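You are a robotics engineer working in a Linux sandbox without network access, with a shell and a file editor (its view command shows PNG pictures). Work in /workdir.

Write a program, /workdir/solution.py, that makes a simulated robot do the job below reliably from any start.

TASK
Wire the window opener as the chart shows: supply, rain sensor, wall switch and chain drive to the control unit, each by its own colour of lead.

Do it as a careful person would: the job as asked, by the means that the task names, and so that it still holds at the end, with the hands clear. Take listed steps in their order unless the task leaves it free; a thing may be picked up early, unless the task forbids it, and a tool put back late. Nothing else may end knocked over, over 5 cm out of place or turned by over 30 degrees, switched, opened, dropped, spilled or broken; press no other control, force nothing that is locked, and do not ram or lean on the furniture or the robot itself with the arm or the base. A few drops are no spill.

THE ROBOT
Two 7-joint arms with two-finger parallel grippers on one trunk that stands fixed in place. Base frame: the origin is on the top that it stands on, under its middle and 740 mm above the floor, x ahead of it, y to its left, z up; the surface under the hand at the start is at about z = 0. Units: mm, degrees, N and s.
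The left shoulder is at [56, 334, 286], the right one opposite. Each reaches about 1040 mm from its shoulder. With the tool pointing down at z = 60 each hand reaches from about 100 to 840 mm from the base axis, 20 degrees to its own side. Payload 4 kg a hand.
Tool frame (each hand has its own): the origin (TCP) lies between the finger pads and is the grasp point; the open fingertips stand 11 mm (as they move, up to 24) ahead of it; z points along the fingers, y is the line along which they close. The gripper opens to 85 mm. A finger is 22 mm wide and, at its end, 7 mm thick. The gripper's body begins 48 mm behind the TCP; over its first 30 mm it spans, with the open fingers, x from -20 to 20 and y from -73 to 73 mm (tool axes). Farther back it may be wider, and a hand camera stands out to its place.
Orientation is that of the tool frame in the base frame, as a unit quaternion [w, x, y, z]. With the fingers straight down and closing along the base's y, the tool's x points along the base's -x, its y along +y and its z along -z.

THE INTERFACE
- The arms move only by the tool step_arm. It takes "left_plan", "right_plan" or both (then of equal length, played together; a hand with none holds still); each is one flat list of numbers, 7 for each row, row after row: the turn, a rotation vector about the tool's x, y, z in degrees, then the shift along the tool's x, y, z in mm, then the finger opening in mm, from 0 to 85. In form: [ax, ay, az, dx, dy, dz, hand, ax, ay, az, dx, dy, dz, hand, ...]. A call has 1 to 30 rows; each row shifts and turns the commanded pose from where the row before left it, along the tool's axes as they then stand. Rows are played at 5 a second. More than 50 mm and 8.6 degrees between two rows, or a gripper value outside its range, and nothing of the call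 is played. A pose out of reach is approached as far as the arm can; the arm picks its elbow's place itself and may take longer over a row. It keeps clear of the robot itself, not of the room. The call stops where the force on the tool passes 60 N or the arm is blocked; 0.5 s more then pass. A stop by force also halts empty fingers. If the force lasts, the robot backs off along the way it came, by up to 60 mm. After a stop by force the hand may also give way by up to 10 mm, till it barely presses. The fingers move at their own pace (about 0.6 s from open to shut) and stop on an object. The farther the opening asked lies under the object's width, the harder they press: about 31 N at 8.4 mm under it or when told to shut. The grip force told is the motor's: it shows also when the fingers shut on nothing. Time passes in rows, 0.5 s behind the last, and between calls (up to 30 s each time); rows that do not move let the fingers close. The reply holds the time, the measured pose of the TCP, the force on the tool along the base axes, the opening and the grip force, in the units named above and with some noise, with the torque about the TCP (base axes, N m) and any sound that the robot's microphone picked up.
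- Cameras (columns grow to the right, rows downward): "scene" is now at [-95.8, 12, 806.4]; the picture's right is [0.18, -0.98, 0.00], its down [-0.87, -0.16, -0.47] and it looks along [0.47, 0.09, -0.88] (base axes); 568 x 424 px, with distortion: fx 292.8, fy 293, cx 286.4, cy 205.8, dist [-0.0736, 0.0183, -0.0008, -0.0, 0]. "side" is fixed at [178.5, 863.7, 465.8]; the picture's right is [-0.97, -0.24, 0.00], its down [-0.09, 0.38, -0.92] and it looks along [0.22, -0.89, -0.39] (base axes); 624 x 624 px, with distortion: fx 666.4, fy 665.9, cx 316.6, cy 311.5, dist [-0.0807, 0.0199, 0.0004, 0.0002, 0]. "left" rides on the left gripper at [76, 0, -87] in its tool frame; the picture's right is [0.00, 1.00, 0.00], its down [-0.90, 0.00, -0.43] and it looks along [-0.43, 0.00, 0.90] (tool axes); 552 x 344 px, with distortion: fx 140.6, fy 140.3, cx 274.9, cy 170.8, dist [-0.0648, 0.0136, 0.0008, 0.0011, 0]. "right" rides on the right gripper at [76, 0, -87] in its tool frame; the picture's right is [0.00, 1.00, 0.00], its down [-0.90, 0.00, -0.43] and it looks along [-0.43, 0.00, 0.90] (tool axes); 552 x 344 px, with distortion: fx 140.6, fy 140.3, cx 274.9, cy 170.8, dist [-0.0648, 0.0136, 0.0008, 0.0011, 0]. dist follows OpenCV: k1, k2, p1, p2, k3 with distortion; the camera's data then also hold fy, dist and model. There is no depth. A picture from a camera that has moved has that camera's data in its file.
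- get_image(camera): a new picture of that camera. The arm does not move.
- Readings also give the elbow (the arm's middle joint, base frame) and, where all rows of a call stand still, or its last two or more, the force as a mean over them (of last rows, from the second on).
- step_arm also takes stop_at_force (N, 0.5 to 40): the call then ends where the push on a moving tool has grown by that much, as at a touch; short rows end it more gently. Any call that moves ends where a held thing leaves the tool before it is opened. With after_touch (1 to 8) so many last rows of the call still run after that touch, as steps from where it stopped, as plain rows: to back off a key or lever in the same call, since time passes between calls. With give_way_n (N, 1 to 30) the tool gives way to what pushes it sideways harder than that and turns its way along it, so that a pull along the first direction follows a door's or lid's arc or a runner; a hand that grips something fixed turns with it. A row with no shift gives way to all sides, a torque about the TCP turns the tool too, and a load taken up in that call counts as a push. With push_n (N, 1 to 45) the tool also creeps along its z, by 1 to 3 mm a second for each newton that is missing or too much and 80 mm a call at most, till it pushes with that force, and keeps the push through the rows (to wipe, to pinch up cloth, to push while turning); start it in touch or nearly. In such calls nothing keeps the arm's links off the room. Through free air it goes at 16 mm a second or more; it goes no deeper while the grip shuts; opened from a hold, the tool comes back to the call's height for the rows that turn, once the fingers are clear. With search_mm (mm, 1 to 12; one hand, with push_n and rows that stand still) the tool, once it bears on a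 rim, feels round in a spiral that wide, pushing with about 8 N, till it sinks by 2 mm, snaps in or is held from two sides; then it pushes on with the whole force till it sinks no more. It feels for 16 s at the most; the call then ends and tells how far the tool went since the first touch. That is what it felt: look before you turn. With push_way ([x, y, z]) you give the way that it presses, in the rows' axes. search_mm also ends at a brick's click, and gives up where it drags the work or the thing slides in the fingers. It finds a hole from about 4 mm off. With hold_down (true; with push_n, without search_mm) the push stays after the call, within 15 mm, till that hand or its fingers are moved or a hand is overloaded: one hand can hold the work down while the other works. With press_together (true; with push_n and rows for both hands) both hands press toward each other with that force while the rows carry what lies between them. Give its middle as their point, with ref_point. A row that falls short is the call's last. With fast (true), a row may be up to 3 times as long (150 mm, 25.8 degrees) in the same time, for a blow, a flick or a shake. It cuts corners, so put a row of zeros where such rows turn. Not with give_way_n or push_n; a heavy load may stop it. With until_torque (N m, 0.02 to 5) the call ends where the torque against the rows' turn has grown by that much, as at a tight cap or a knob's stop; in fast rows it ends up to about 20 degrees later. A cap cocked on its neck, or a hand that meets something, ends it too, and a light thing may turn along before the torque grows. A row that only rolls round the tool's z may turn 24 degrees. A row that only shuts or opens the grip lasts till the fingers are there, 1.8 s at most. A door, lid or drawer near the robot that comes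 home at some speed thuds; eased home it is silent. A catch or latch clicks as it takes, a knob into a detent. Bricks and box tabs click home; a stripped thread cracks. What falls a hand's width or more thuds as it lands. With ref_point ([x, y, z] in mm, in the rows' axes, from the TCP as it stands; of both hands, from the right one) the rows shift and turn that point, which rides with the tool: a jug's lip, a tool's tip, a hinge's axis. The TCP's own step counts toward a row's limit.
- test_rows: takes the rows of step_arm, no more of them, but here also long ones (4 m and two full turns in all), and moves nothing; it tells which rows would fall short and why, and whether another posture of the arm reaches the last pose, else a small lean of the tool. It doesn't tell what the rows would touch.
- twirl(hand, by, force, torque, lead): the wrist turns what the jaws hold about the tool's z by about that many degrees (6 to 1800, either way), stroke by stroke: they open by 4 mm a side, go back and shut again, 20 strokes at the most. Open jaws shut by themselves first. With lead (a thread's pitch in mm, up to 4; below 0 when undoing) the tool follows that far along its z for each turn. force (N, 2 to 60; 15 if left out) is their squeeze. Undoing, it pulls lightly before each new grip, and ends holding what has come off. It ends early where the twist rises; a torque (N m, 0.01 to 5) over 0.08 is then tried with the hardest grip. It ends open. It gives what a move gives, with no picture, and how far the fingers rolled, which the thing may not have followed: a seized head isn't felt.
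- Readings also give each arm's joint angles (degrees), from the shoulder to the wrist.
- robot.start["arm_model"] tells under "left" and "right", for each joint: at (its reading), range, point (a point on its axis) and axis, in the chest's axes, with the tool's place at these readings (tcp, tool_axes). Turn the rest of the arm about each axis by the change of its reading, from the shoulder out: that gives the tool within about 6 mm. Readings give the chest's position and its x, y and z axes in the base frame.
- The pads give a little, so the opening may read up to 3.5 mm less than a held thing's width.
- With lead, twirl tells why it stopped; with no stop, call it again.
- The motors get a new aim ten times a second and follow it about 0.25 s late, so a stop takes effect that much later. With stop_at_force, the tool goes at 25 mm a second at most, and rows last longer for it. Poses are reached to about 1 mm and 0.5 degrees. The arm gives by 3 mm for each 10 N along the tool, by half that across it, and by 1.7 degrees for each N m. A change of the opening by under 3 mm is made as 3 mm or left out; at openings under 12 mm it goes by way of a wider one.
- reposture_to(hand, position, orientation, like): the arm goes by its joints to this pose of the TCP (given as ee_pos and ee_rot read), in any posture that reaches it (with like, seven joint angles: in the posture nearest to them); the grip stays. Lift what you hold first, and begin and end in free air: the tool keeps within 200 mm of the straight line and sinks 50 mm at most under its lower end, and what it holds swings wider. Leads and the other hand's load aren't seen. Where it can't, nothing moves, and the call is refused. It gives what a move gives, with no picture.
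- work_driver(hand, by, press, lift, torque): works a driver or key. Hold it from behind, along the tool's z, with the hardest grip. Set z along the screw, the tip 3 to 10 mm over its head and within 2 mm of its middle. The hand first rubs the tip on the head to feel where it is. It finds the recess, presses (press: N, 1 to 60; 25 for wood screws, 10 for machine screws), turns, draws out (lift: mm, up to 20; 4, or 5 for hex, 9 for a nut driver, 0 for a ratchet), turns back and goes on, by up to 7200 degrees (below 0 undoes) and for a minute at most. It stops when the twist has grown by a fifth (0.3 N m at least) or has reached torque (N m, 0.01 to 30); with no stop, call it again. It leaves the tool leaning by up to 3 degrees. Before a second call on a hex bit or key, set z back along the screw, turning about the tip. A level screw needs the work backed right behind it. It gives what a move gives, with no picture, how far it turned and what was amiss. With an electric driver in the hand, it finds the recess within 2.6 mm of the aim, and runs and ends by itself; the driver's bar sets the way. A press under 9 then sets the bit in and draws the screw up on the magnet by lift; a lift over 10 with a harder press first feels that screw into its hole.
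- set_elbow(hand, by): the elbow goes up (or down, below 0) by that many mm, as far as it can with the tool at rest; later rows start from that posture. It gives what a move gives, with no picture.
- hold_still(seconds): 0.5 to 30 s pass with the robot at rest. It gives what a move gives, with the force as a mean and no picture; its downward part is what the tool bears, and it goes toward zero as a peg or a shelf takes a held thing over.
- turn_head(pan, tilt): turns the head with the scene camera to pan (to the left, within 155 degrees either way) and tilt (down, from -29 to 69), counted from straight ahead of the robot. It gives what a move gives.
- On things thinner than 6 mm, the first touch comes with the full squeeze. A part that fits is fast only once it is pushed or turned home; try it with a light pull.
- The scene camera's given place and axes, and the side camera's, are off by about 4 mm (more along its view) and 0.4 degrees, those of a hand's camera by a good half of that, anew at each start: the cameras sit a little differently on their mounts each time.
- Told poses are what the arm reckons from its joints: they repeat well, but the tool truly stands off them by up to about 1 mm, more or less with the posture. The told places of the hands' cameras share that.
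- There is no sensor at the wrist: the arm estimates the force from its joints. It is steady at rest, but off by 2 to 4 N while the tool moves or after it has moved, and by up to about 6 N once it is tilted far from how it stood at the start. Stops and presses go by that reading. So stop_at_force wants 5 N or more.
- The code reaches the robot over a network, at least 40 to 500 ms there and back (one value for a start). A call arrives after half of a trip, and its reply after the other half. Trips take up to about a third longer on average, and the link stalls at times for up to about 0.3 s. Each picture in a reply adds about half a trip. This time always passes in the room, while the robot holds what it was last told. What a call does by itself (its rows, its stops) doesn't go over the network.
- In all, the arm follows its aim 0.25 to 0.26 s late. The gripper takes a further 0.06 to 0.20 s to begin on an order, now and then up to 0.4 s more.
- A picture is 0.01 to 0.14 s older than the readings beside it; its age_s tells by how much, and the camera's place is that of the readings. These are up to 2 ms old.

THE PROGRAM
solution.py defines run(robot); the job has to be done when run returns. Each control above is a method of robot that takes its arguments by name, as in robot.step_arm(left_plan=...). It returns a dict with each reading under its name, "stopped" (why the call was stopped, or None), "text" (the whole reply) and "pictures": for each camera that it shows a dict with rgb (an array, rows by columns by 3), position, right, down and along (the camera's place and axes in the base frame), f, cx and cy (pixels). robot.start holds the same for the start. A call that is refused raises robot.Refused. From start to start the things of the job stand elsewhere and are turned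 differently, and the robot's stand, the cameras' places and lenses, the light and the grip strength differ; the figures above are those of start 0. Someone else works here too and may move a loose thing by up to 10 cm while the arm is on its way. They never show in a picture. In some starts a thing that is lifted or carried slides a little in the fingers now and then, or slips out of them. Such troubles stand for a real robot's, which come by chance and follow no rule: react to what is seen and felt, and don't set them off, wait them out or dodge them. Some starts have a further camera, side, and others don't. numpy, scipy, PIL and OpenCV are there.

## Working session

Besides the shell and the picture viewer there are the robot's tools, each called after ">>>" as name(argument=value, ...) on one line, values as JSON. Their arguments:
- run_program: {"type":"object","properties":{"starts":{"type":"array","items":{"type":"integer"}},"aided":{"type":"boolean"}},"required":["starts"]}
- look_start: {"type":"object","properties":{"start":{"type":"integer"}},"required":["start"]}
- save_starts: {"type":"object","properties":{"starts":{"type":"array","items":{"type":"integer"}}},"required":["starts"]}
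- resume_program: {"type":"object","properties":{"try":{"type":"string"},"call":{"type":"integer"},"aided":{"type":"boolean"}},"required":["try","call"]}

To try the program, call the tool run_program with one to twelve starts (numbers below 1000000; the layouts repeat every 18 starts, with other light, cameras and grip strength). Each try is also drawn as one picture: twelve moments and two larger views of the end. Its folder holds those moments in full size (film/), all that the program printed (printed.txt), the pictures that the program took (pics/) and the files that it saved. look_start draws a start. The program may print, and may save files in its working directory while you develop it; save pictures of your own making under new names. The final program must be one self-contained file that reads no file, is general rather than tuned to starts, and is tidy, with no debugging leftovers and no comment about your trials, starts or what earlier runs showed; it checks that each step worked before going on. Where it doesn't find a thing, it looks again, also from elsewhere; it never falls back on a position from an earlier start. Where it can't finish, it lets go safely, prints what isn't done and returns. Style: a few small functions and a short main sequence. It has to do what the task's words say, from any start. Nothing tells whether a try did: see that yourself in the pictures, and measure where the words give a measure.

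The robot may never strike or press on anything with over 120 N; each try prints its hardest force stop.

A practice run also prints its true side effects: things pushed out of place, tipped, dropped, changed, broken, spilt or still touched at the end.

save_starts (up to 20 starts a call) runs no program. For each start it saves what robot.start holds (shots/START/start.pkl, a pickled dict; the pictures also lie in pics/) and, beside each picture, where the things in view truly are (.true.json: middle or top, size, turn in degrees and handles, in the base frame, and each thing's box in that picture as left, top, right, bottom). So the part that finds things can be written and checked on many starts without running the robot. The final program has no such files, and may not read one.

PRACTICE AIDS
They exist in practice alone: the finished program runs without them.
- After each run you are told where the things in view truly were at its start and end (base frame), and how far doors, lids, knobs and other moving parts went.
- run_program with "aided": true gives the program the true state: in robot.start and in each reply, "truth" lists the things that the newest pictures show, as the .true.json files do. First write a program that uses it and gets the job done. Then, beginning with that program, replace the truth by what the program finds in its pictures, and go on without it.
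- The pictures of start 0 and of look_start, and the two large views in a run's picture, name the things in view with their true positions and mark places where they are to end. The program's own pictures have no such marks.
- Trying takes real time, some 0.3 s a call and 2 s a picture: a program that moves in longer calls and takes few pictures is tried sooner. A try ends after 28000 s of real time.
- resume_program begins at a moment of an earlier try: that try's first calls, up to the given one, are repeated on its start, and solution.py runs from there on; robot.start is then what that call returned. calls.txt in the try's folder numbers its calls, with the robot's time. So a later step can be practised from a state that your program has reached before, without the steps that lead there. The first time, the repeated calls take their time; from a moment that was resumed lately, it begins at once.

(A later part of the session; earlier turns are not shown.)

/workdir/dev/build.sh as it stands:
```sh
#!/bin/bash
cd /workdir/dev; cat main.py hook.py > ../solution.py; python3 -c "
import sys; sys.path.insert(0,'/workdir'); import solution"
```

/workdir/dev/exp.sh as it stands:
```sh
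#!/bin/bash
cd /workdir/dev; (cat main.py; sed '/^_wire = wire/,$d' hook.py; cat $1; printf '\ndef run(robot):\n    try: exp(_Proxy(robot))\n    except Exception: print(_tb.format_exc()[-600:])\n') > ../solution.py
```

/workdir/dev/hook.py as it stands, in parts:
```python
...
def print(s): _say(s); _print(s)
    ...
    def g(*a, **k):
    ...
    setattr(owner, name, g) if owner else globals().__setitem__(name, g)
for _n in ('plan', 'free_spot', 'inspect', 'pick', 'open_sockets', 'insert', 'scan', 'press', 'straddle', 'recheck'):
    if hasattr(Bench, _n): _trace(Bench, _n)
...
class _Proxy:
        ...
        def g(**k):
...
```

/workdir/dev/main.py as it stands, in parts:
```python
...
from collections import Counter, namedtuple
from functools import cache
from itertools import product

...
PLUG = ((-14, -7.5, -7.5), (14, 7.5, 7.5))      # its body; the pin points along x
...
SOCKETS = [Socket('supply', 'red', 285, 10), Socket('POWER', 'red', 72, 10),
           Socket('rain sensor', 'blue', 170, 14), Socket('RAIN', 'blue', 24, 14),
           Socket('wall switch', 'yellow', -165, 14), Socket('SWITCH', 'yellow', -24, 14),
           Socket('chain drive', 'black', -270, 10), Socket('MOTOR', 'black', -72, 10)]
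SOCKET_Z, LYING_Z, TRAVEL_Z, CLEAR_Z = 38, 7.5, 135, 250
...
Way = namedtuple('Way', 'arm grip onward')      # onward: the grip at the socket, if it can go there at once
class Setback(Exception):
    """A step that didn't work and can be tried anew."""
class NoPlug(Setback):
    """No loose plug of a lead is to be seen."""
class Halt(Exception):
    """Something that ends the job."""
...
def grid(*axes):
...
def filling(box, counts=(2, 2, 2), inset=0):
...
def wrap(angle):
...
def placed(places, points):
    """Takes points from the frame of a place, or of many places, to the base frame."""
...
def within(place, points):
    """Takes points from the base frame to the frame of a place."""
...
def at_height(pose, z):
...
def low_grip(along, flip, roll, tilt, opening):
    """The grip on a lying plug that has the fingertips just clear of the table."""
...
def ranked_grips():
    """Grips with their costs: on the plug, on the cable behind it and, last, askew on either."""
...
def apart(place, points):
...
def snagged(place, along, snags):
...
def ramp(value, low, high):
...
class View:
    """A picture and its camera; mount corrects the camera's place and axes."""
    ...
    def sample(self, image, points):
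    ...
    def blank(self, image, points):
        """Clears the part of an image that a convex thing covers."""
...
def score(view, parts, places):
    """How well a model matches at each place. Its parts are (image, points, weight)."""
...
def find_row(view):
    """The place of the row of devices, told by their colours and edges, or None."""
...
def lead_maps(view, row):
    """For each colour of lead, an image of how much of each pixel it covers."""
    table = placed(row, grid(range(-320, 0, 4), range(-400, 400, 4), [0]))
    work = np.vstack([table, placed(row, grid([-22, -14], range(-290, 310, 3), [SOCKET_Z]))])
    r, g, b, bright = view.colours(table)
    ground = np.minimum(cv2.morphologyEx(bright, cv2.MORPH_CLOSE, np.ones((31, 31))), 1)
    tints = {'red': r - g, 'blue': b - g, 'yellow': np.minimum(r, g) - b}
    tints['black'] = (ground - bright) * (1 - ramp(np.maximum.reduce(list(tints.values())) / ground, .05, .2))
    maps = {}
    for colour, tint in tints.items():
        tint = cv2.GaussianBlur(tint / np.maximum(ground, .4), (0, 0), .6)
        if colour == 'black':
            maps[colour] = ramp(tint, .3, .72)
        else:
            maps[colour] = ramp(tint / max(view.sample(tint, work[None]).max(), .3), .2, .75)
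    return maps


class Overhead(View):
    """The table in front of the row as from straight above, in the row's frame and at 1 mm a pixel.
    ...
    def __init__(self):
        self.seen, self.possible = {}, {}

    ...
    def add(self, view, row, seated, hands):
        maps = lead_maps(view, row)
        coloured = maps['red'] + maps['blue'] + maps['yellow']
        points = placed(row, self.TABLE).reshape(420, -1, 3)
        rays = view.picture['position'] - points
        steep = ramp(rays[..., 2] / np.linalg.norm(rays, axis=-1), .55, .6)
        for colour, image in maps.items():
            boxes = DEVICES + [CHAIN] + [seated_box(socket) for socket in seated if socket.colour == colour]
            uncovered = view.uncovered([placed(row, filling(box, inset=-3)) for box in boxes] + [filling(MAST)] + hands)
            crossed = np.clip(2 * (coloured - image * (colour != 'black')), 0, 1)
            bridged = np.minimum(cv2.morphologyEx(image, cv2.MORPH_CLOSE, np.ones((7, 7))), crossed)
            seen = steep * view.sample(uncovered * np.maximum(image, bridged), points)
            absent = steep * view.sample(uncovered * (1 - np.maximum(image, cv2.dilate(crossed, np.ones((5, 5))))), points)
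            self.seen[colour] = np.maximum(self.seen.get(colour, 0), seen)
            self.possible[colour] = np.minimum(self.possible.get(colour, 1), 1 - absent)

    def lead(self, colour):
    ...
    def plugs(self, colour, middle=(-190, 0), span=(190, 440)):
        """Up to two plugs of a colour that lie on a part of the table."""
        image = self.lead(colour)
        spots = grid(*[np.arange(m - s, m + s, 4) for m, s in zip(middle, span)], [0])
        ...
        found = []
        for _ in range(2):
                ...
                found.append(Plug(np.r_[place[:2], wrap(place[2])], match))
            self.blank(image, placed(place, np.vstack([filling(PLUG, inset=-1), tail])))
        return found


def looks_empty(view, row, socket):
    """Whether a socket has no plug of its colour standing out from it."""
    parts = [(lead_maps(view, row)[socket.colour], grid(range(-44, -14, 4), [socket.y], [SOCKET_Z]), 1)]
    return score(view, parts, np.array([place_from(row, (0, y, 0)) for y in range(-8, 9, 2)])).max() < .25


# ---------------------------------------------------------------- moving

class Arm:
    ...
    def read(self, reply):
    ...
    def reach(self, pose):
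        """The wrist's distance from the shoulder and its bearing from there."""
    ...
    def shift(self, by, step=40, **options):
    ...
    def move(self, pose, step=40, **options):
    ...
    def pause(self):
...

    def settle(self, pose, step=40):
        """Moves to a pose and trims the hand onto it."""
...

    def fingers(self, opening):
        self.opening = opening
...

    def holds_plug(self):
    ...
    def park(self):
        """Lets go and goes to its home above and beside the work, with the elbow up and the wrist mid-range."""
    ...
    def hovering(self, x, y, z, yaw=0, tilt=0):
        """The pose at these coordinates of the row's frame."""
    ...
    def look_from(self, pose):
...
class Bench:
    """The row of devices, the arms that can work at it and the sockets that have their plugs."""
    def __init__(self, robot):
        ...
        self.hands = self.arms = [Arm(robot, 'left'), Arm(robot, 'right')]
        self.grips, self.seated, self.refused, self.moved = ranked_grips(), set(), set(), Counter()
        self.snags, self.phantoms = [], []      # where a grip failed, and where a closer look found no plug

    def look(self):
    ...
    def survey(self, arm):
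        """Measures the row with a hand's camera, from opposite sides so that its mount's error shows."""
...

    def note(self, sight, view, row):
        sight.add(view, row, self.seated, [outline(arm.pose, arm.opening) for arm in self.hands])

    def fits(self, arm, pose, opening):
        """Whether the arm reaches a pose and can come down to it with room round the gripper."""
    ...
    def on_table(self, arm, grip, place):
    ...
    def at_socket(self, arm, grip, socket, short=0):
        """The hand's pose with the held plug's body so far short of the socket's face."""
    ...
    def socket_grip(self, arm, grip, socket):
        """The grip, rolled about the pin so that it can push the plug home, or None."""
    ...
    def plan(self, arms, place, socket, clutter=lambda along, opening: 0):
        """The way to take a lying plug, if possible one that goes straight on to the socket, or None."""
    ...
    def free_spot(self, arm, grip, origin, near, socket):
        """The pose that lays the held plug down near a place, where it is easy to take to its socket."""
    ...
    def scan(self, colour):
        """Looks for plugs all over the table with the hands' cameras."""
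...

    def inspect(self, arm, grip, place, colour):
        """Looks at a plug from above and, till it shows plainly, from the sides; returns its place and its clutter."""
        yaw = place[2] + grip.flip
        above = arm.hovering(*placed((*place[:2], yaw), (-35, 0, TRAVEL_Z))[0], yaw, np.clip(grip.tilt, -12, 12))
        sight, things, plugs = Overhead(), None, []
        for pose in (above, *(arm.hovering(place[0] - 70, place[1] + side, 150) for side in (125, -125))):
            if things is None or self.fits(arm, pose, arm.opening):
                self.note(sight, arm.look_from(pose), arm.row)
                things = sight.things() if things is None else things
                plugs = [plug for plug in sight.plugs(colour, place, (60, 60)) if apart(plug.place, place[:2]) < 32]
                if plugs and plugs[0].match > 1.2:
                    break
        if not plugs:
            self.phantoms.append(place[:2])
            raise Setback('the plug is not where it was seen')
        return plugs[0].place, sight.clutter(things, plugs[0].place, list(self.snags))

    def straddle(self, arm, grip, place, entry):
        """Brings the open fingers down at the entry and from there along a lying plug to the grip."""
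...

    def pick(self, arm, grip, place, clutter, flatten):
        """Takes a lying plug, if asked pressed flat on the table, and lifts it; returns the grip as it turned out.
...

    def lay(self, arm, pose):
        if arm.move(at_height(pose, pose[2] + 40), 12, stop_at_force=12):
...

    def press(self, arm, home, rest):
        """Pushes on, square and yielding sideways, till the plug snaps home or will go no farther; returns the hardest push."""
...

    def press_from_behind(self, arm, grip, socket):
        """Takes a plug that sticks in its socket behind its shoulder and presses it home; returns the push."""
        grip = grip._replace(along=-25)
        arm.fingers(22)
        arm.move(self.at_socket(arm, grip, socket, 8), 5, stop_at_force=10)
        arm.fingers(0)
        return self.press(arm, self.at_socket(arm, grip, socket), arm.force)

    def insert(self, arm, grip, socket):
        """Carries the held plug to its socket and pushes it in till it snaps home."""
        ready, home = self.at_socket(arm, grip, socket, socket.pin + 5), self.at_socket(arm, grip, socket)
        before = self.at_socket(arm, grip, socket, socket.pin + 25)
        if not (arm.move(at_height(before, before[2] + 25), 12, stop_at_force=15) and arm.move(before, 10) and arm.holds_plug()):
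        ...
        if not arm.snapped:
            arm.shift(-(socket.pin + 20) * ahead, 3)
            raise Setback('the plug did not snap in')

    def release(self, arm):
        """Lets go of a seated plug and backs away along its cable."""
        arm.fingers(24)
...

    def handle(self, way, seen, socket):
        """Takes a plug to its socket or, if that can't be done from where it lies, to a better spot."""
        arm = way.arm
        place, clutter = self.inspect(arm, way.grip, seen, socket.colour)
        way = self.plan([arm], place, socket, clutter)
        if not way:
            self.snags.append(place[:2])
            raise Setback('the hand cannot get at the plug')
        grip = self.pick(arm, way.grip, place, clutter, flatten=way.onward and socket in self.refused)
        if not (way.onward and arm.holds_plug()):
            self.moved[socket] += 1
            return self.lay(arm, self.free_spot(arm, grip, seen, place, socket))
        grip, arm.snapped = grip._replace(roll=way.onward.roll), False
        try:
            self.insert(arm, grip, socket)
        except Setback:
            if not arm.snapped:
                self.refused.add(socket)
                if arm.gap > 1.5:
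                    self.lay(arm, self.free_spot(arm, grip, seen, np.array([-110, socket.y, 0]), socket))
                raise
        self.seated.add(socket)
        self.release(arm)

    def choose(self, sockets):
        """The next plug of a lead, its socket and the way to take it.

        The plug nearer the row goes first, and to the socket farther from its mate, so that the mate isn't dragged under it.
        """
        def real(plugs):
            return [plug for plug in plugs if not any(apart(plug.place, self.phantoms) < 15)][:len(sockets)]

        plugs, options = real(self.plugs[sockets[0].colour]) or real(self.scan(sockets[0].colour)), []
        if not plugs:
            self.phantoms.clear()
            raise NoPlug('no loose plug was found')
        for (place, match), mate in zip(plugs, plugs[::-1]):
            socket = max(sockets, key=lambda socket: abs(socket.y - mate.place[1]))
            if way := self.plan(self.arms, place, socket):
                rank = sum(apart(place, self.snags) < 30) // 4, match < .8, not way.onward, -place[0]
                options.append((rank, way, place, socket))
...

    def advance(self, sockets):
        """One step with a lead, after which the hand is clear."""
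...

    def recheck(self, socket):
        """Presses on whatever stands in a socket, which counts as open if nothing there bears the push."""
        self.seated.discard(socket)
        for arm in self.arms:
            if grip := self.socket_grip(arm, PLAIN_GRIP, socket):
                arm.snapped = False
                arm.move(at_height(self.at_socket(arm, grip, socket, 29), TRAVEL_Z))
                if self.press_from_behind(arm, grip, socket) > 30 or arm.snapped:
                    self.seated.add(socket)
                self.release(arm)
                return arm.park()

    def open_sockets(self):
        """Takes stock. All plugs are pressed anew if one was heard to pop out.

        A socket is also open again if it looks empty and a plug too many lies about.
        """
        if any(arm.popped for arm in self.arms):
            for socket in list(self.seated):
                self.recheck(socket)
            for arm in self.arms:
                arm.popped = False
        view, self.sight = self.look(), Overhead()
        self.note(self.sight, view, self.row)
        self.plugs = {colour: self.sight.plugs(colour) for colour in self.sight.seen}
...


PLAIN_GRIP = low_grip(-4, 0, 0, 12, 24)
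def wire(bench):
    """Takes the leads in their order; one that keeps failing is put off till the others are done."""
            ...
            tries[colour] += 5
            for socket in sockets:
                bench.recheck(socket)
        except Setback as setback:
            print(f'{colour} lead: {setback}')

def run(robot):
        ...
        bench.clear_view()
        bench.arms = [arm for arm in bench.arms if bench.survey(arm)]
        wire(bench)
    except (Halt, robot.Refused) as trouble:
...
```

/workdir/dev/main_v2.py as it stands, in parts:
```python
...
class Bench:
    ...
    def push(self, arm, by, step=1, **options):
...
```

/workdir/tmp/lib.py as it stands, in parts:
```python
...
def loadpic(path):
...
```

```bash
cd /workdir/dev; python3 - <<'EOF'
s = open('main.py').read()
def rep(old, new):
    global s
    assert s.count(old) == 1, (s.count(old), old)
    s = s.replace(old, new)
def between(a, b, new):
    global s
    i = s.index(a); j = s.index(b, i)
    s = s[:i] + new + s[j:]

rep('''            self.blank(image, placed(place, np.vstack([filling(PLUG, inset=-1), tail])))
        return found
''', '''            self.blank(image, placed(place, np.vstack([filling(PLUG, inset=-1), tail])))
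        return found

    def cable(self, colour, place):
        """Places on the cable that runs off from a plug, pointing back at it; near and clear ones come first."""
        bearing, distance, turn = grid(range(0, 360, 2), range(50, 141, 10), range(-30, 31, 10)).T
        spots = np.c_[place[0] - distance * np.cos(np.radians(bearing)), place[1] - distance * np.sin(np.radians(bearing)), bearing + turn]
        line = score(self, [(self.lead(colour), grid(range(-21, 22, 3), [0], [0]), 1)], spots)
        crowding = score(self, [(self.things(), grid(range(-12, 13, 4), [-24, -18, -12, -7, 7, 12, 18, 24], [0]), 1)], spots)
        order = np.argsort(distance / 250 + 2 * crowding - line / max(line.max(), .3))
        return spots[order][line[order] > max(.6 * line.max(), .15)]
''')

between('    def settle(self', '    def fingers(self', '''    def settle(self, pose, step=40, **options):
        """Moves to a pose and trims the hand onto it."""
        for _ in range(3):
            self.move(pose, step, **options)
            self.pause()
            error = np.abs(np.r_[pose[:3] - self.pose[:3], wrap(pose[3:] - self.pose[3:])]).max()
            if error < .8:
                return
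        if error > 2.5:
            raise Setback('the hand did not get to its pose')

''')

between('    def inspect(self', '    def straddle(self', '''    def inspect(self, arm, grip, place, colour):
        """Looks at a plug from above and, till it shows plainly, from the sides; returns its place and its clutter."""
        yaw = place[2] + grip.flip
        above = arm.hovering(*placed((*place[:2], yaw), (-35, 0, TRAVEL_Z))[0], yaw, np.clip(grip.tilt, -12, 12))
        sight, things, plugs = Overhead(), None, []
        for pose in (above, *(arm.hovering(place[0] - 70, place[1] + side, 150) for side in (125, -125))):
            if self.fits(arm, pose, arm.opening):
                self.note(sight, arm.look_from(pose), arm.row)
                things = sight.things() if things is None else things
                plugs = [plug for plug in sight.plugs(colour, place, (60, 60)) if apart(plug.place, place[:2]) < 32]
                if plugs and plugs[0].match > 1.2:
                    break
        if not plugs:
            self.phantoms.append(place[:2])
            raise Setback('the plug is not where it was seen')
        return plugs[0].place, sight.clutter(things, plugs[0].place, list(self.snags))

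''')

rep('''    def lay(self, arm, pose):''', '''    def tug(self, arm, place, colour):
        """Draws a plug that the fingers can't get at into the open by its cable."""
        self.snags = [snag for snag in self.snags if apart(place, snag) > 45]
        for spot, flip in product(self.sight.cable(colour, place), (0, 180)):
            grip = low_grip(0, flip, 0, 0, 34)
            start, end = (self.on_table(arm, grip._replace(along=along), spot) for along in (0, -70))
            if not snagged(spot, 0, self.snags) and self.fits(arm, start, grip.opening) and self.fits(arm, end, grip.opening):
                self.snags.append(spot[:2])
                self.straddle(arm, grip, spot, 0)
                arm.fingers(0)
                return arm.move(at_height(end, end[2] + 8), 5, stop_at_force=7)
        raise Setback('the hand cannot get at the plug or its cable')

    def lay(self, arm, pose):''')

between('    def press_from_behind(self', '    def insert(self', '''    def press_from_behind(self, arm, grip, socket):
        """Takes a plug that sticks in its socket behind its shoulder and presses it home; returns the push."""
        grip = grip._replace(along=-25)
        for short in (8, 14, 20):
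            arm.fingers(22)
            arm.settle(self.at_socket(arm, grip, socket, short), 5, stop_at_force=10)
            arm.fingers(0)
            if not arm.holds_plug():
                break
        return self.press(arm, self.at_socket(arm, grip, socket), arm.force)

''')

between('    def handle(self', '    def advance(self', '''    def handle(self, way, seen, socket):
        """Takes a plug to its socket or, if that can't be done from where it lies, to a better spot."""
        arm = way.arm
        place, clutter = self.inspect(arm, way.grip, seen, socket.colour)
        way = self.plan([arm], place, socket, clutter)
        if not way or sum(apart(place, self.snags) < 45) > 5:
            return self.tug(arm, place, socket.colour)
        grip = self.pick(arm, way.grip, place, clutter, flatten=way.onward and socket in self.refused)
        if not (way.onward and arm.holds_plug()):
            self.moved[socket] += 1
            return self.lay(arm, self.free_spot(arm, grip, seen, place, socket))
        grip, arm.snapped = grip._replace(roll=way.onward.roll), False
        try:
            self.insert(arm, grip, socket)
        except Setback:
            if not arm.snapped:
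                self.refused.add(socket)
                if arm.gap > 1.5:
                    self.lay(arm, self.free_spot(arm, grip, seen, np.array([-110, socket.y, 0]), socket))
                raise
        self.seated.add(socket)
        self.release(arm)

    def choose(self, sockets):
        """The next plug of a lead, its socket and the way to take it.

        The plug nearer the row goes first, and to the socket farther from its mate, so that the mate isn't dragged under it.
        """
        def real(plugs):
            return [plug for plug in plugs if not any(apart(plug.place, self.phantoms) < 15)][:len(sockets)]

        plugs, options = real(self.plugs[sockets[0].colour]) or real(self.scan(sockets[0].colour)), []
        if not plugs:
            self.phantoms.clear()
            raise NoPlug('no loose plug was found')
        for (place, match), mate in zip(plugs, plugs[::-1]):
            socket = max(sockets, key=lambda socket: abs(socket.y - mate.place[1]))
            handiest = min(self.arms, key=lambda arm: abs(arm.reach(arm.hovering(*place[:2], TRAVEL_Z))[0] - 450))
            way = self.plan(self.arms, place, socket) or Way(handiest, PLAIN_GRIP._replace(flip=-place[2]), None)
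            rank = sum(apart(place, self.snags) < 30) // 4, match < .8, not way.onward, -place[0]
            options.append((rank, way, place, socket))
        return min(options, key=lambda option: option[0])[1:]

''')

rep('''            arm.shift(-(socket.pin + 20) * ahead, 3)
            raise Setback('the plug did not snap in')
''', '''            arm.shift(-(socket.pin + 20) * ahead, 3)
            if not arm.holds_plug():
                self.doubted.add(socket)
            raise Setback('the plug did not snap in')
''')
rep('''        self.grips, self.seated, self.refused, self.moved = ranked_grips(), set(), set(), Counter()
''', '''        self.grips, self.moved = ranked_grips(), Counter()
        self.seated, self.refused, self.doubted = set(), set(), set()
''')

between('    def recheck(self', '        view, self.sight = self.look(), Overhead()', '''    def recheck(self, socket):
        """Presses on whatever stands in a socket, which counts as open if nothing there bears the push."""
        self.seated.discard(socket)
        for arm in self.arms:
            if grip := self.socket_grip(arm, PLAIN_GRIP, socket):
                arm.snapped = False
                arm.move(at_height(self.at_socket(arm, grip, socket, 29), TRAVEL_Z))
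                with suppress(Setback):
                    if self.press_from_behind(arm, grip, socket) > 30 or arm.snapped:
                        self.seated.add(socket)
                    self.release(arm)
                return arm.park()

    def open_sockets(self):
        """Takes stock. A plug is pressed anew if it may be in part way, and all are if one was heard to pop out.

        A socket is also open again if it looks empty and a plug too many lies about.
        """
        for arm in self.arms:
            if arm.popped:
                self.doubted, arm.popped = self.doubted | self.seated, False
        while self.doubted:
            self.recheck(self.doubted.pop())
''')
rep('''            for socket in sockets:
                bench.recheck(socket)
''', '''            bench.doubted.update(sockets)
''')
rep('from functools import cache\n', 'from contextlib import suppress\nfrom functools import cache\n')
open('main.py', 'w').write(s)
h = open('hook.py').read()
h = h.replace("'straddle', 'recheck')", "'straddle', 'recheck', 'tug', 'press_from_behind')")
open('hook.py', 'w').write(h)
EOF
./build.sh
cat > t18.py <<'EOF'
import sys,glob; sys.path.insert(0,'/workdir/tmp'); sys.path.insert(0,'/workdir/dev')
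from lib import *
import main as M
tiles=[]
for spec in sys.argv[1:]:
    r,i,col=spec.split(':'); d='/workdir/runs/'+r
    fs=sorted(glob.glob(d+'/pics/*scene.png'),key=lambda f:int(f.split('/')[-1].split('_')[0]))[1:]
    row=M.find_row(M.View(loadpic(fs[0]))); v=M.View(loadpic(fs[int(i)]))
    o=M.Overhead(); o.add(v,row,[],[])
    for plug in o.plugs(col)[:2]:
        c=plug.place
        Q=M.grid(np.arange(c[0]+150,c[0]-150,-1),np.arange(c[1]+150,c[1]-150,-1),[7.5])
        t=np.ascontiguousarray(v.sample(v.rgb,M.placed(row,Q).reshape(300,300,3)).astype(np.uint8))
        S=o.cable(col,c); print(spec,c.round(),len(S),S[:3].round())
        for k,sp in list(enumerate(S[:40]))[::-1]:
            P=M.placed(sp,[(8,0,0),(-8,0,0)]); px=[(int(c[1]+150-p[1]),int(c[0]+150-p[0])) for p in P]
            cv2.line(t,px[0],px[1],(0,255,0) if k==0 else (255,0,255),2 if k==0 else 1)
        cv2.circle(t,(150,150),4,(0,255,255),1); tiles.append(t)
while len(tiles)%5: tiles.append(tiles[0]*0)
cv2.imwrite('/workdir/tmp/c.png',np.vstack([np.hstack(tiles[k:k+5]) for k in range(0,len(tiles),5)])[...,::-1])
EOF
python3 t18.py 020_start7:8:black 020_start7:7:black 020_start7:4:blue 020_start7:6:yellow 020_start27:4:blue 020_start27:5:blue 020_start32:0:yellow 020_start10:3:blue 020_start5:7:black 020_start5:0:red
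```

```text
020_start7:8:black [ -24. -146. -120.] 6 [[-114. -152.    4.]
 [-124. -153.    4.]
 [-114. -152.   -6.]]
020_start7:7:black [-128.   30.   64.] 7 [[-150.  -15.   64.]
 [-151.  -14.   62.]
 [-148.  -16.   66.]]
020_start7:7:black [  -9. -117.   68.] 10 [[ -51. -143.    2.]
 [ -50. -145.    4.]
 [ -62. -145.   -2.]]
020_start7:4:blue [-133.  113.  -68.] 41 [[-152.  160.  292.]
 [ -68.  137.  230.]
 [-154.  170.  280.]]
020_start7:6:yellow [-91. -28.  62.] 68 [[-31. -28. 190.]
 [-41. -31. 196.]
 [-41. -31. 206.]]
020_start27:4:blue [-40.  64. -78.] 47 [[-72. 190. 314.]
 [-83. 197. 308.]
 [-76. 189. 316.]]
020_start27:5:blue [-43.  72. -80.] 67 [[-57. 171. 278.]
 [-56. 161. 268.]
 [-57. 171. 268.]]
020_start32:0:yellow [ -77. -160.   77.] 232 [[ -17. -160.  210.]
 [ -17. -162.  208.]
 [ -17. -158.  212.]]
020_start32:0:yellow [ -30. -170.   78.] 238 [[ -85. -148.  308.]
 [ -85. -146.  306.]
 [ -84. -144.  304.]]
020_start10:3:blue [-101.   86. -103.] 216 [[-43. 102. 226.]
 [-43. 100. 224.]
 [-44. 104. 228.]]
020_start10:3:blue [ -53.   78. -101.] 243 [[-113.   74.   34.]
 [-113.   76.   32.]
 [-113.   78.   30.]]
020_start5:7:black [-267.  -70.  106.] 155 [[-214.  -42.  238.]
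 [-213.  -44.  236.]
 [-215.  -40.  240.]]
020_start5:7:black [-220.  -54.   90.] 221 [[-266.  -92.   70.]
 [-265.  -94.   72.]
 [-267.  -91.   68.]]
020_start5:0:red [-219.  121.  -59.] 244 [[-257.   75.   80.]
 [-259.   76.   78.]
 [-260.   77.   76.]]
020_start5:0:red [-257.   93.  -56.] 233 [[-227.  145.  270.]
 [-226.  144.  268.]
 [-229.  146.  272.]]
```

View /workdir/tmp/c.png

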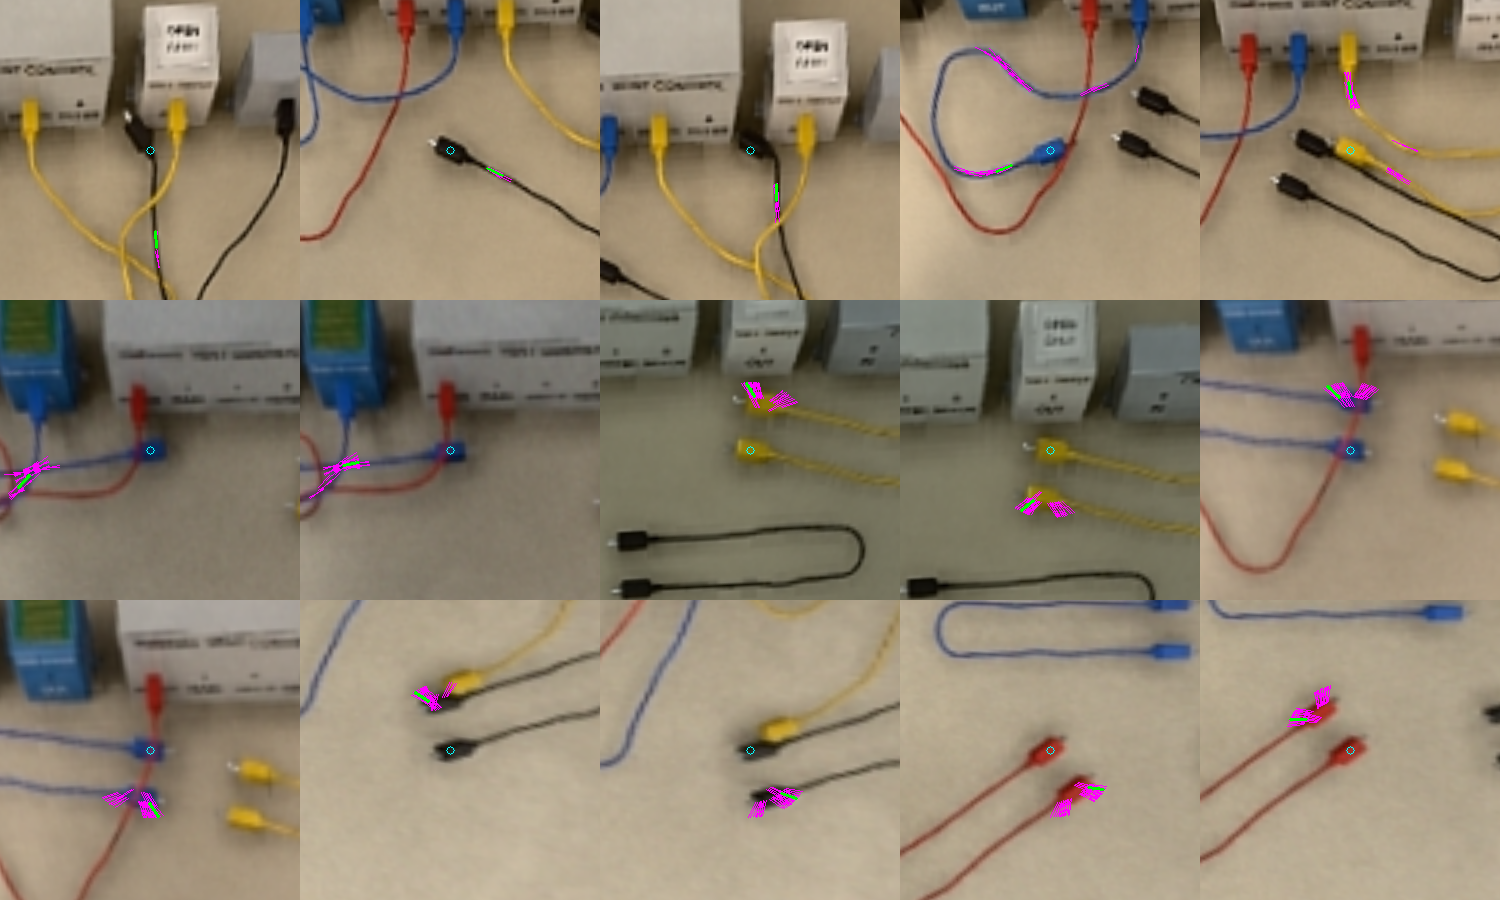

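```bash
cd /workdir/dev; python3 - <<'EOF'
s = open('main.py').read()
i = s.index('    def cable(self'); j = s.index('def looks_empty', i)
s = s[:i] + '''    def cable(self, colour, place):
        """Follows the cable away from a plug; returns places on it that point back, the near and clear ones first."""
        line = [(ramp(cv2.GaussianBlur(self.lead(colour), (0, 0), 1), 0, .25), grid(range(0, 10, 2), [-1, 0, 1], [0]), 1)]
        turns = grid([0], [0], range(-30, 31, 6))
        paths, gains = grid(place[:1], place[1:2], range(0, 360, 10))[:, None], np.zeros(36)
        for _ in range(16):
            steps = (paths[:, -1, None] + turns).reshape(-1, 3)
            steps[:, :2] = placed(steps, (-10, 0, 0))[:, 0, :2]
            gains = (gains[:, None] - (turns[:, 2] / 80) ** 2).ravel() + score(self, line, steps)
            best = np.argsort(-gains)[:2000]
            paths, gains = np.hstack([paths[best // len(turns)], steps[best, None]]), gains[best]
        spots = paths[0, 5:-2]
        beside = [(self.things(), grid(range(-12, 13, 4), [-24, -18, -12, -8, 8, 12, 18, 24], [0]), 1)]
        return spots[np.argsort(.02 * np.arange(len(spots)) + 2 * score(self, beside, spots) - .2 * score(self, line, spots))]


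''' + s[j:]
open('main.py', 'w').write(s)
EOF
python3 t18.py 020_start7:8:black 020_start7:7:black 020_start7:4:blue 020_start7:6:yellow 020_start27:4:blue 020_start27:5:blue 020_start32:0:yellow 020_start10:3:blue 020_start5:7:black 020_start5:0:red >/dev/null
```

```text
(no output)
```

View /workdir/tmp/c.png

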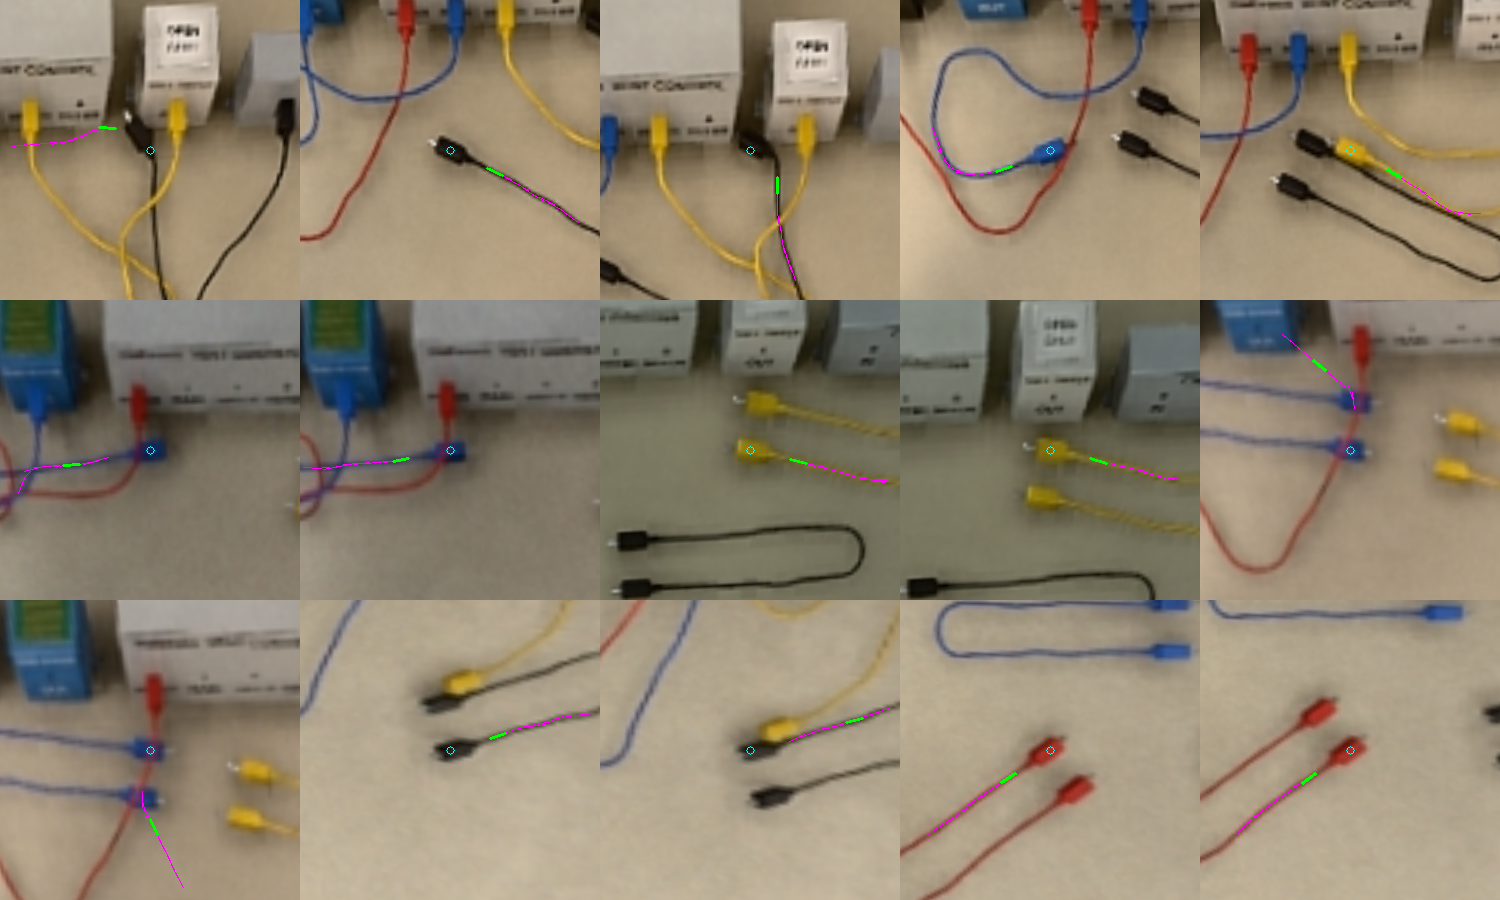

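```bash
cd /workdir/dev; python3 - <<'EOF'
s = open('main.py').read()
def rep(old, new):
    global s
    assert s.count(old) == 1, (s.count(old), old)
    s = s.replace(old, new)
i = s.index('    def cable(self'); j = s.index('def looks_empty', i)
s = s[:i] + '''    def cable(self, colour, place):
        """Follows the cable away from a plug; returns places on it that point back, the near and clear ones first."""
        ridges = cv2.morphologyEx(self.tints[colour], cv2.MORPH_TOPHAT, cv2.getStructuringElement(cv2.MORPH_ELLIPSE, (19, 19)))
        line = [(ramp(ridges, .05, .35), grid(range(0, 10, 2), [-1, 0, 1], [0]), 1)]
        turns = grid([0], [0], range(-30, 31, 6))
        paths, gains = grid(place[:1], place[1:2], range(0, 360, 10))[:, None], np.zeros(36)
        for _ in range(16):
            steps = (paths[:, -1, None] + turns).reshape(-1, 3)
            steps[:, :2] = placed(steps, (-10, 0, 0))[:, 0, :2]
            gains = (gains[:, None] - (turns[:, 2] / 80) ** 2).ravel() + score(self, line, steps)
            order = np.argsort(-gains)
            best = order[np.sort(np.unique(steps[order] // (2, 2, 10), axis=0, return_index=True)[1])[:2000]]
            paths, gains = np.hstack([paths[best // len(turns)], steps[best, None]]), gains[best]
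        spots = paths[0, 5:-2]
        beside = [(self.things(), grid(range(-12, 13, 4), [-24, -18, -12, -8, 8, 12, 18, 24], [0]), 1)]
        return spots[np.argsort(.02 * np.arange(len(spots)) + 2 * score(self, beside, spots) - .2 * score(self, line, spots))]


''' + s[j:]
rep('''    """For each colour of lead, an image of how much of each pixel it covers."""''', '''    """For each colour of lead, an image of its tint: 0 or less off the lead, 1 or more where it fills the pixel."""''')
rep("maps[colour] = ramp(tint, .3, .72)", "maps[colour] = (tint - .3) / .42")
rep("maps[colour] = ramp(tint / max(view.sample(tint, work[None]).max(), .3), .2, .75)", "maps[colour] = (tint / max(view.sample(tint, work[None]).max(), .3) - .2) / .55")
rep("self.seen, self.possible = {}, {}", "self.seen, self.possible, self.tints = {}, {}, {}")
rep('''        maps = lead_maps(view, row)
        coloured''', '''        tints = lead_maps(view, row)
        maps = {colour: ramp(tint, 0, 1) for colour, tint in tints.items()}
        coloured''')
rep('''            self.seen[colour] = np.max''', '''            self.tints[colour] = view.sample(tints[colour], points)
            self.seen[colour] = np.max''')
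rep("parts = [(lead_maps(view, row)[socket.colour], grid", "parts = [(ramp(lead_maps(view, row)[socket.colour], 0, 1), grid")
open('main.py', 'w').write(s)
EOF
time python3 t18.py 020_start7:8:black 020_start7:7:black 020_start7:4:blue 020_start7:6:yellow 020_start27:4:blue 020_start27:5:blue 020_start32:0:yellow 020_start10:3:blue 020_start5:7:black 020_start5:0:red >/dev/null
```

```text
real	0m16.932s
user	0m15.699s
sys	0m1.412s
```

View /workdir/tmp/c.png

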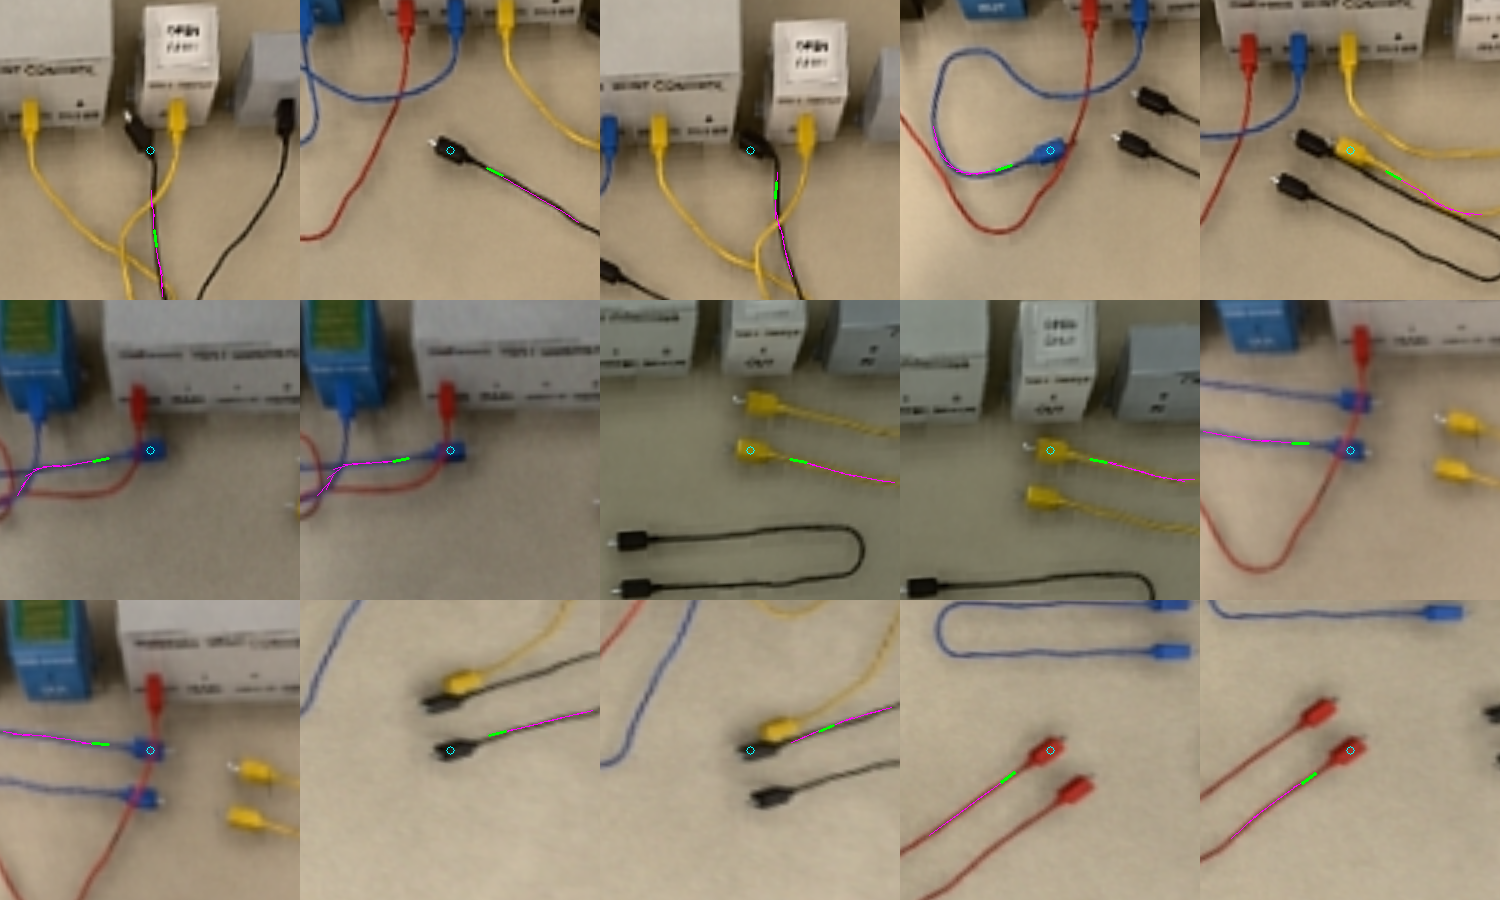

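```bash
cd /workdir/dev; ./build.sh; grep -n "scene" ../runs/020_start7/calls.txt | sed -n 1,12p | cut -c1-120
```

```text
(no output)
```

```bash
cd /workdir/dev; sed -n 232,242p ../runs/020_start7/calls.txt | cut -c1-160
```

```text
232 614.7 s step_arm
233 616.9 s step_arm
234 619.3 s step_arm
235 628.0 s step_arm
236 630.5 s step_arm
237 634.3 s reposture_to
238 634.8 s get_image
239 641.9 s step_arm
240 643.0 s step_arm
241 643.5 s get_image
242 648.7 s step_arm
```

>>> resume_program(try="020_start7", call=238, aided=true)

```text
start 7: the program ran to its end; ended at 800 s after 85 calls; force stops 0; side effects: none; picture: runs/021_start7/film.png
truly, at the start (base frame, mm): red lead middle [172.0, 239.0, 3.0]; red plug middle [173.0, 107.0, 8.0], turned -82.0 degrees; red plug middle [220.0, 116.0, 8.0], turned -78.0 degrees; blue lead middle [376.0, 256.0, 3.0]; blue plug middle [311.0, 140.0, 8.0], turned -105.0 degrees; blue plug middle [355.0, 120.0, 8.0], turned -129.0 degrees; yellow lead middle [400.0, -223.0, 3.0]; yellow plug middle [342.0, -106.0, 8.0], turned -69.0 degrees; yellow plug middle [386.0, -86.0, 8.0], turned 5.0 degrees; black lead middle [279.0, -82.0, 3.0]; black plug middle [310.0, 47.0, 8.0], turned -134.0 degrees; black plug middle [354.0, 28.0, 8.0], turned -111.0 degrees
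truly, at the end (base frame, mm): red lead middle [306.0, 193.0, 16.0]; red plug middle [425.0, 87.0, 38.0], turned -174.0 degrees; red plug middle [425.0, 300.0, 38.0], turned -120.0 degrees; blue lead middle [361.0, 164.0, 21.0]; blue plug middle [427.0, 185.0, 38.0], turned -134.0 degrees; blue plug middle [427.0, 39.0, 38.0], turned -102.0 degrees; yellow lead middle [319.0, -99.0, 18.0]; yellow plug middle [427.0, -150.0, 38.0], turned 82.0 degrees; yellow plug middle [427.0, -9.0, 38.0], turned 86.0 degrees; black lead middle [307.0, -174.0, 21.0]; black plug middle [425.0, -255.0, 38.0], turned 25.0 degrees; black plug middle [426.0, -117.0, 12.0], turned 131.0 degrees
Traceback (most recent call last):
  File "solution.py", line 950, in run
    try: _run(_Proxy(robot))
         ~~~~^^^^^^^^^^^^^^^
  File "solution.py", line 875, in run
    wire(bench)
    ~~~~^^^^^^^
  File "solution.py", line 946, in wire
    if t['name'] == s.colour + ' plug' and np.linalg.norm(within(b.arms[0].row, t['centre'])[0] - (-14, s.y, 38)) < 5: b.seated.add(s)
                                                                 ~~~~~~^^^
IndexError: list index out of range
```

```bash
cd /workdir/dev; python3 - <<'EOF'
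s = open('main.py').read()
old = '''        bench.arms = [arm for arm in bench.arms if bench.survey(arm)]
'''
assert old in s
s = s.replace(old, '''        bench.measure_row()
''')
s = s.replace('''    def note(self, sight, view, row):''', '''    def measure_row(self):
        self.arms = [arm for arm in self.arms if self.survey(arm)]
        if not self.arms:
            raise Halt('the sockets were not found')

    def note(self, sight, view, row):''')
open('main.py', 'w').write(s)
EOF
cat > mkres.py <<'EOF'
"""mkres.py run: writes an experiment that goes on with that run's survey results (resume at a scene picture, aided)"""
import sys,re,os
L=open('/workdir/runs/'+sys.argv[1]+'/log.txt').read().split('\n')
fits={}; hand=None
for l in L:
    m=re.match(r'\d+ t0 get_i (left|right)',l)
    if m: hand=m.group(1)
    if l.startswith('# fit_s'): fits[hand]=[[float(x) for x in g.split()] for g in re.findall(r'\[([^\]]*)\]',l.split('->')[1])]
row=[[float(x) for x in re.findall(r'\[([^\]]*)\]',l)[-1].split()] for l in L if l.startswith('# find_row') and '[' in l][-1]
open('e2.py','w').write(f'''
def exp(robot):
    b = Bench(robot); b.row = np.array({row}); fits = {fits}
    b.arms = [a for a in b.hands if a.name in fits]
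    for arm in b.hands:
        arm.home = arm.pose.copy(); arm.opening = 30
        if arm.name in fits: arm.row, arm.mount = map(np.array, fits[arm.name])
    for t in robot.start['truth']:
        for s in SOCKETS:
            if t['name'] == s.colour + ' plug' and np.linalg.norm(within(b.arms[0].row, t['centre'])[0] - (-14, s.y, 38)) < 4: b.seated.add(s)
    wire(b)
    print(str(len(b.seated)))
''')
os.system('./exp.sh e2.py')
EOF
python3 mkres.py 020_start7; cat e2.py
```

```text
def exp(robot):
    b = Bench(robot); b.row = np.array([437.0, 18.6, -0.6]); fits = {'left': [[439.9, 14.5, -0.1], [0.8, -3.0, 3.0, 0.0, 0.1, -0.2]], 'right': [[439.8, 15.4, -0.0], [-2.6, 1.2, 0.0, -0.1, 0.0, 0.1]]}
    b.arms = [a for a in b.hands if a.name in fits]
    for arm in b.hands:
        arm.home = arm.pose.copy(); arm.opening = 30
        if arm.name in fits: arm.row, arm.mount = map(np.array, fits[arm.name])
    for t in robot.start['truth']:
        for s in SOCKETS:
            if t['name'] == s.colour + ' plug' and np.linalg.norm(within(b.arms[0].row, t['centre'])[0] - (-14, s.y, 38)) < 4: b.seated.add(s)
    wire(b)
    print(str(len(b.seated)))
```

>>> resume_program(try="020_start7", call=238, aided=true)

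```text
start 7: the program ran to its end; ended at 1008 s after 136 calls; force stops 0; side effects: none; picture: runs/022_start7/film.png
truly, at the start (base frame, mm): red lead middle [172.0, 239.0, 3.0]; red plug middle [173.0, 107.0, 8.0], turned -82.0 degrees; red plug middle [220.0, 116.0, 8.0], turned -78.0 degrees; blue lead middle [376.0, 256.0, 3.0]; blue plug middle [311.0, 140.0, 8.0], turned -105.0 degrees; blue plug middle [355.0, 120.0, 8.0], turned -129.0 degrees; yellow lead middle [400.0, -223.0, 3.0]; yellow plug middle [342.0, -106.0, 8.0], turned -69.0 degrees; yellow plug middle [386.0, -86.0, 8.0], turned 5.0 degrees; black lead middle [279.0, -82.0, 3.0]; black plug middle [310.0, 47.0, 8.0], turned -134.0 degrees; black plug middle [354.0, 28.0, 8.0], turned -111.0 degrees
truly, at the end (base frame, mm): red lead middle [306.0, 193.0, 16.0]; red plug middle [425.0, 87.0, 38.0], turned -174.0 degrees; red plug middle [425.0, 300.0, 38.0], turned -120.0 degrees; blue lead middle [361.0, 164.0, 21.0]; blue plug middle [427.0, 185.0, 38.0], turned -134.0 degrees; blue plug middle [427.0, 39.0, 38.0], turned -102.0 degrees; yellow lead middle [318.0, -90.0, 21.0]; yellow plug middle [427.0, -150.0, 38.0], turned -15.0 degrees; yellow plug middle [427.0, -9.0, 38.0], turned 82.0 degrees; black lead middle [315.0, -142.0, 29.0]; black plug middle [425.0, -255.0, 38.0], turned 71.0 degrees; black plug middle [424.0, -57.0, 37.0], turned 90.0 degrees
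black lead: the plug did not snap in
black lead: the plug did not snap in
8
```

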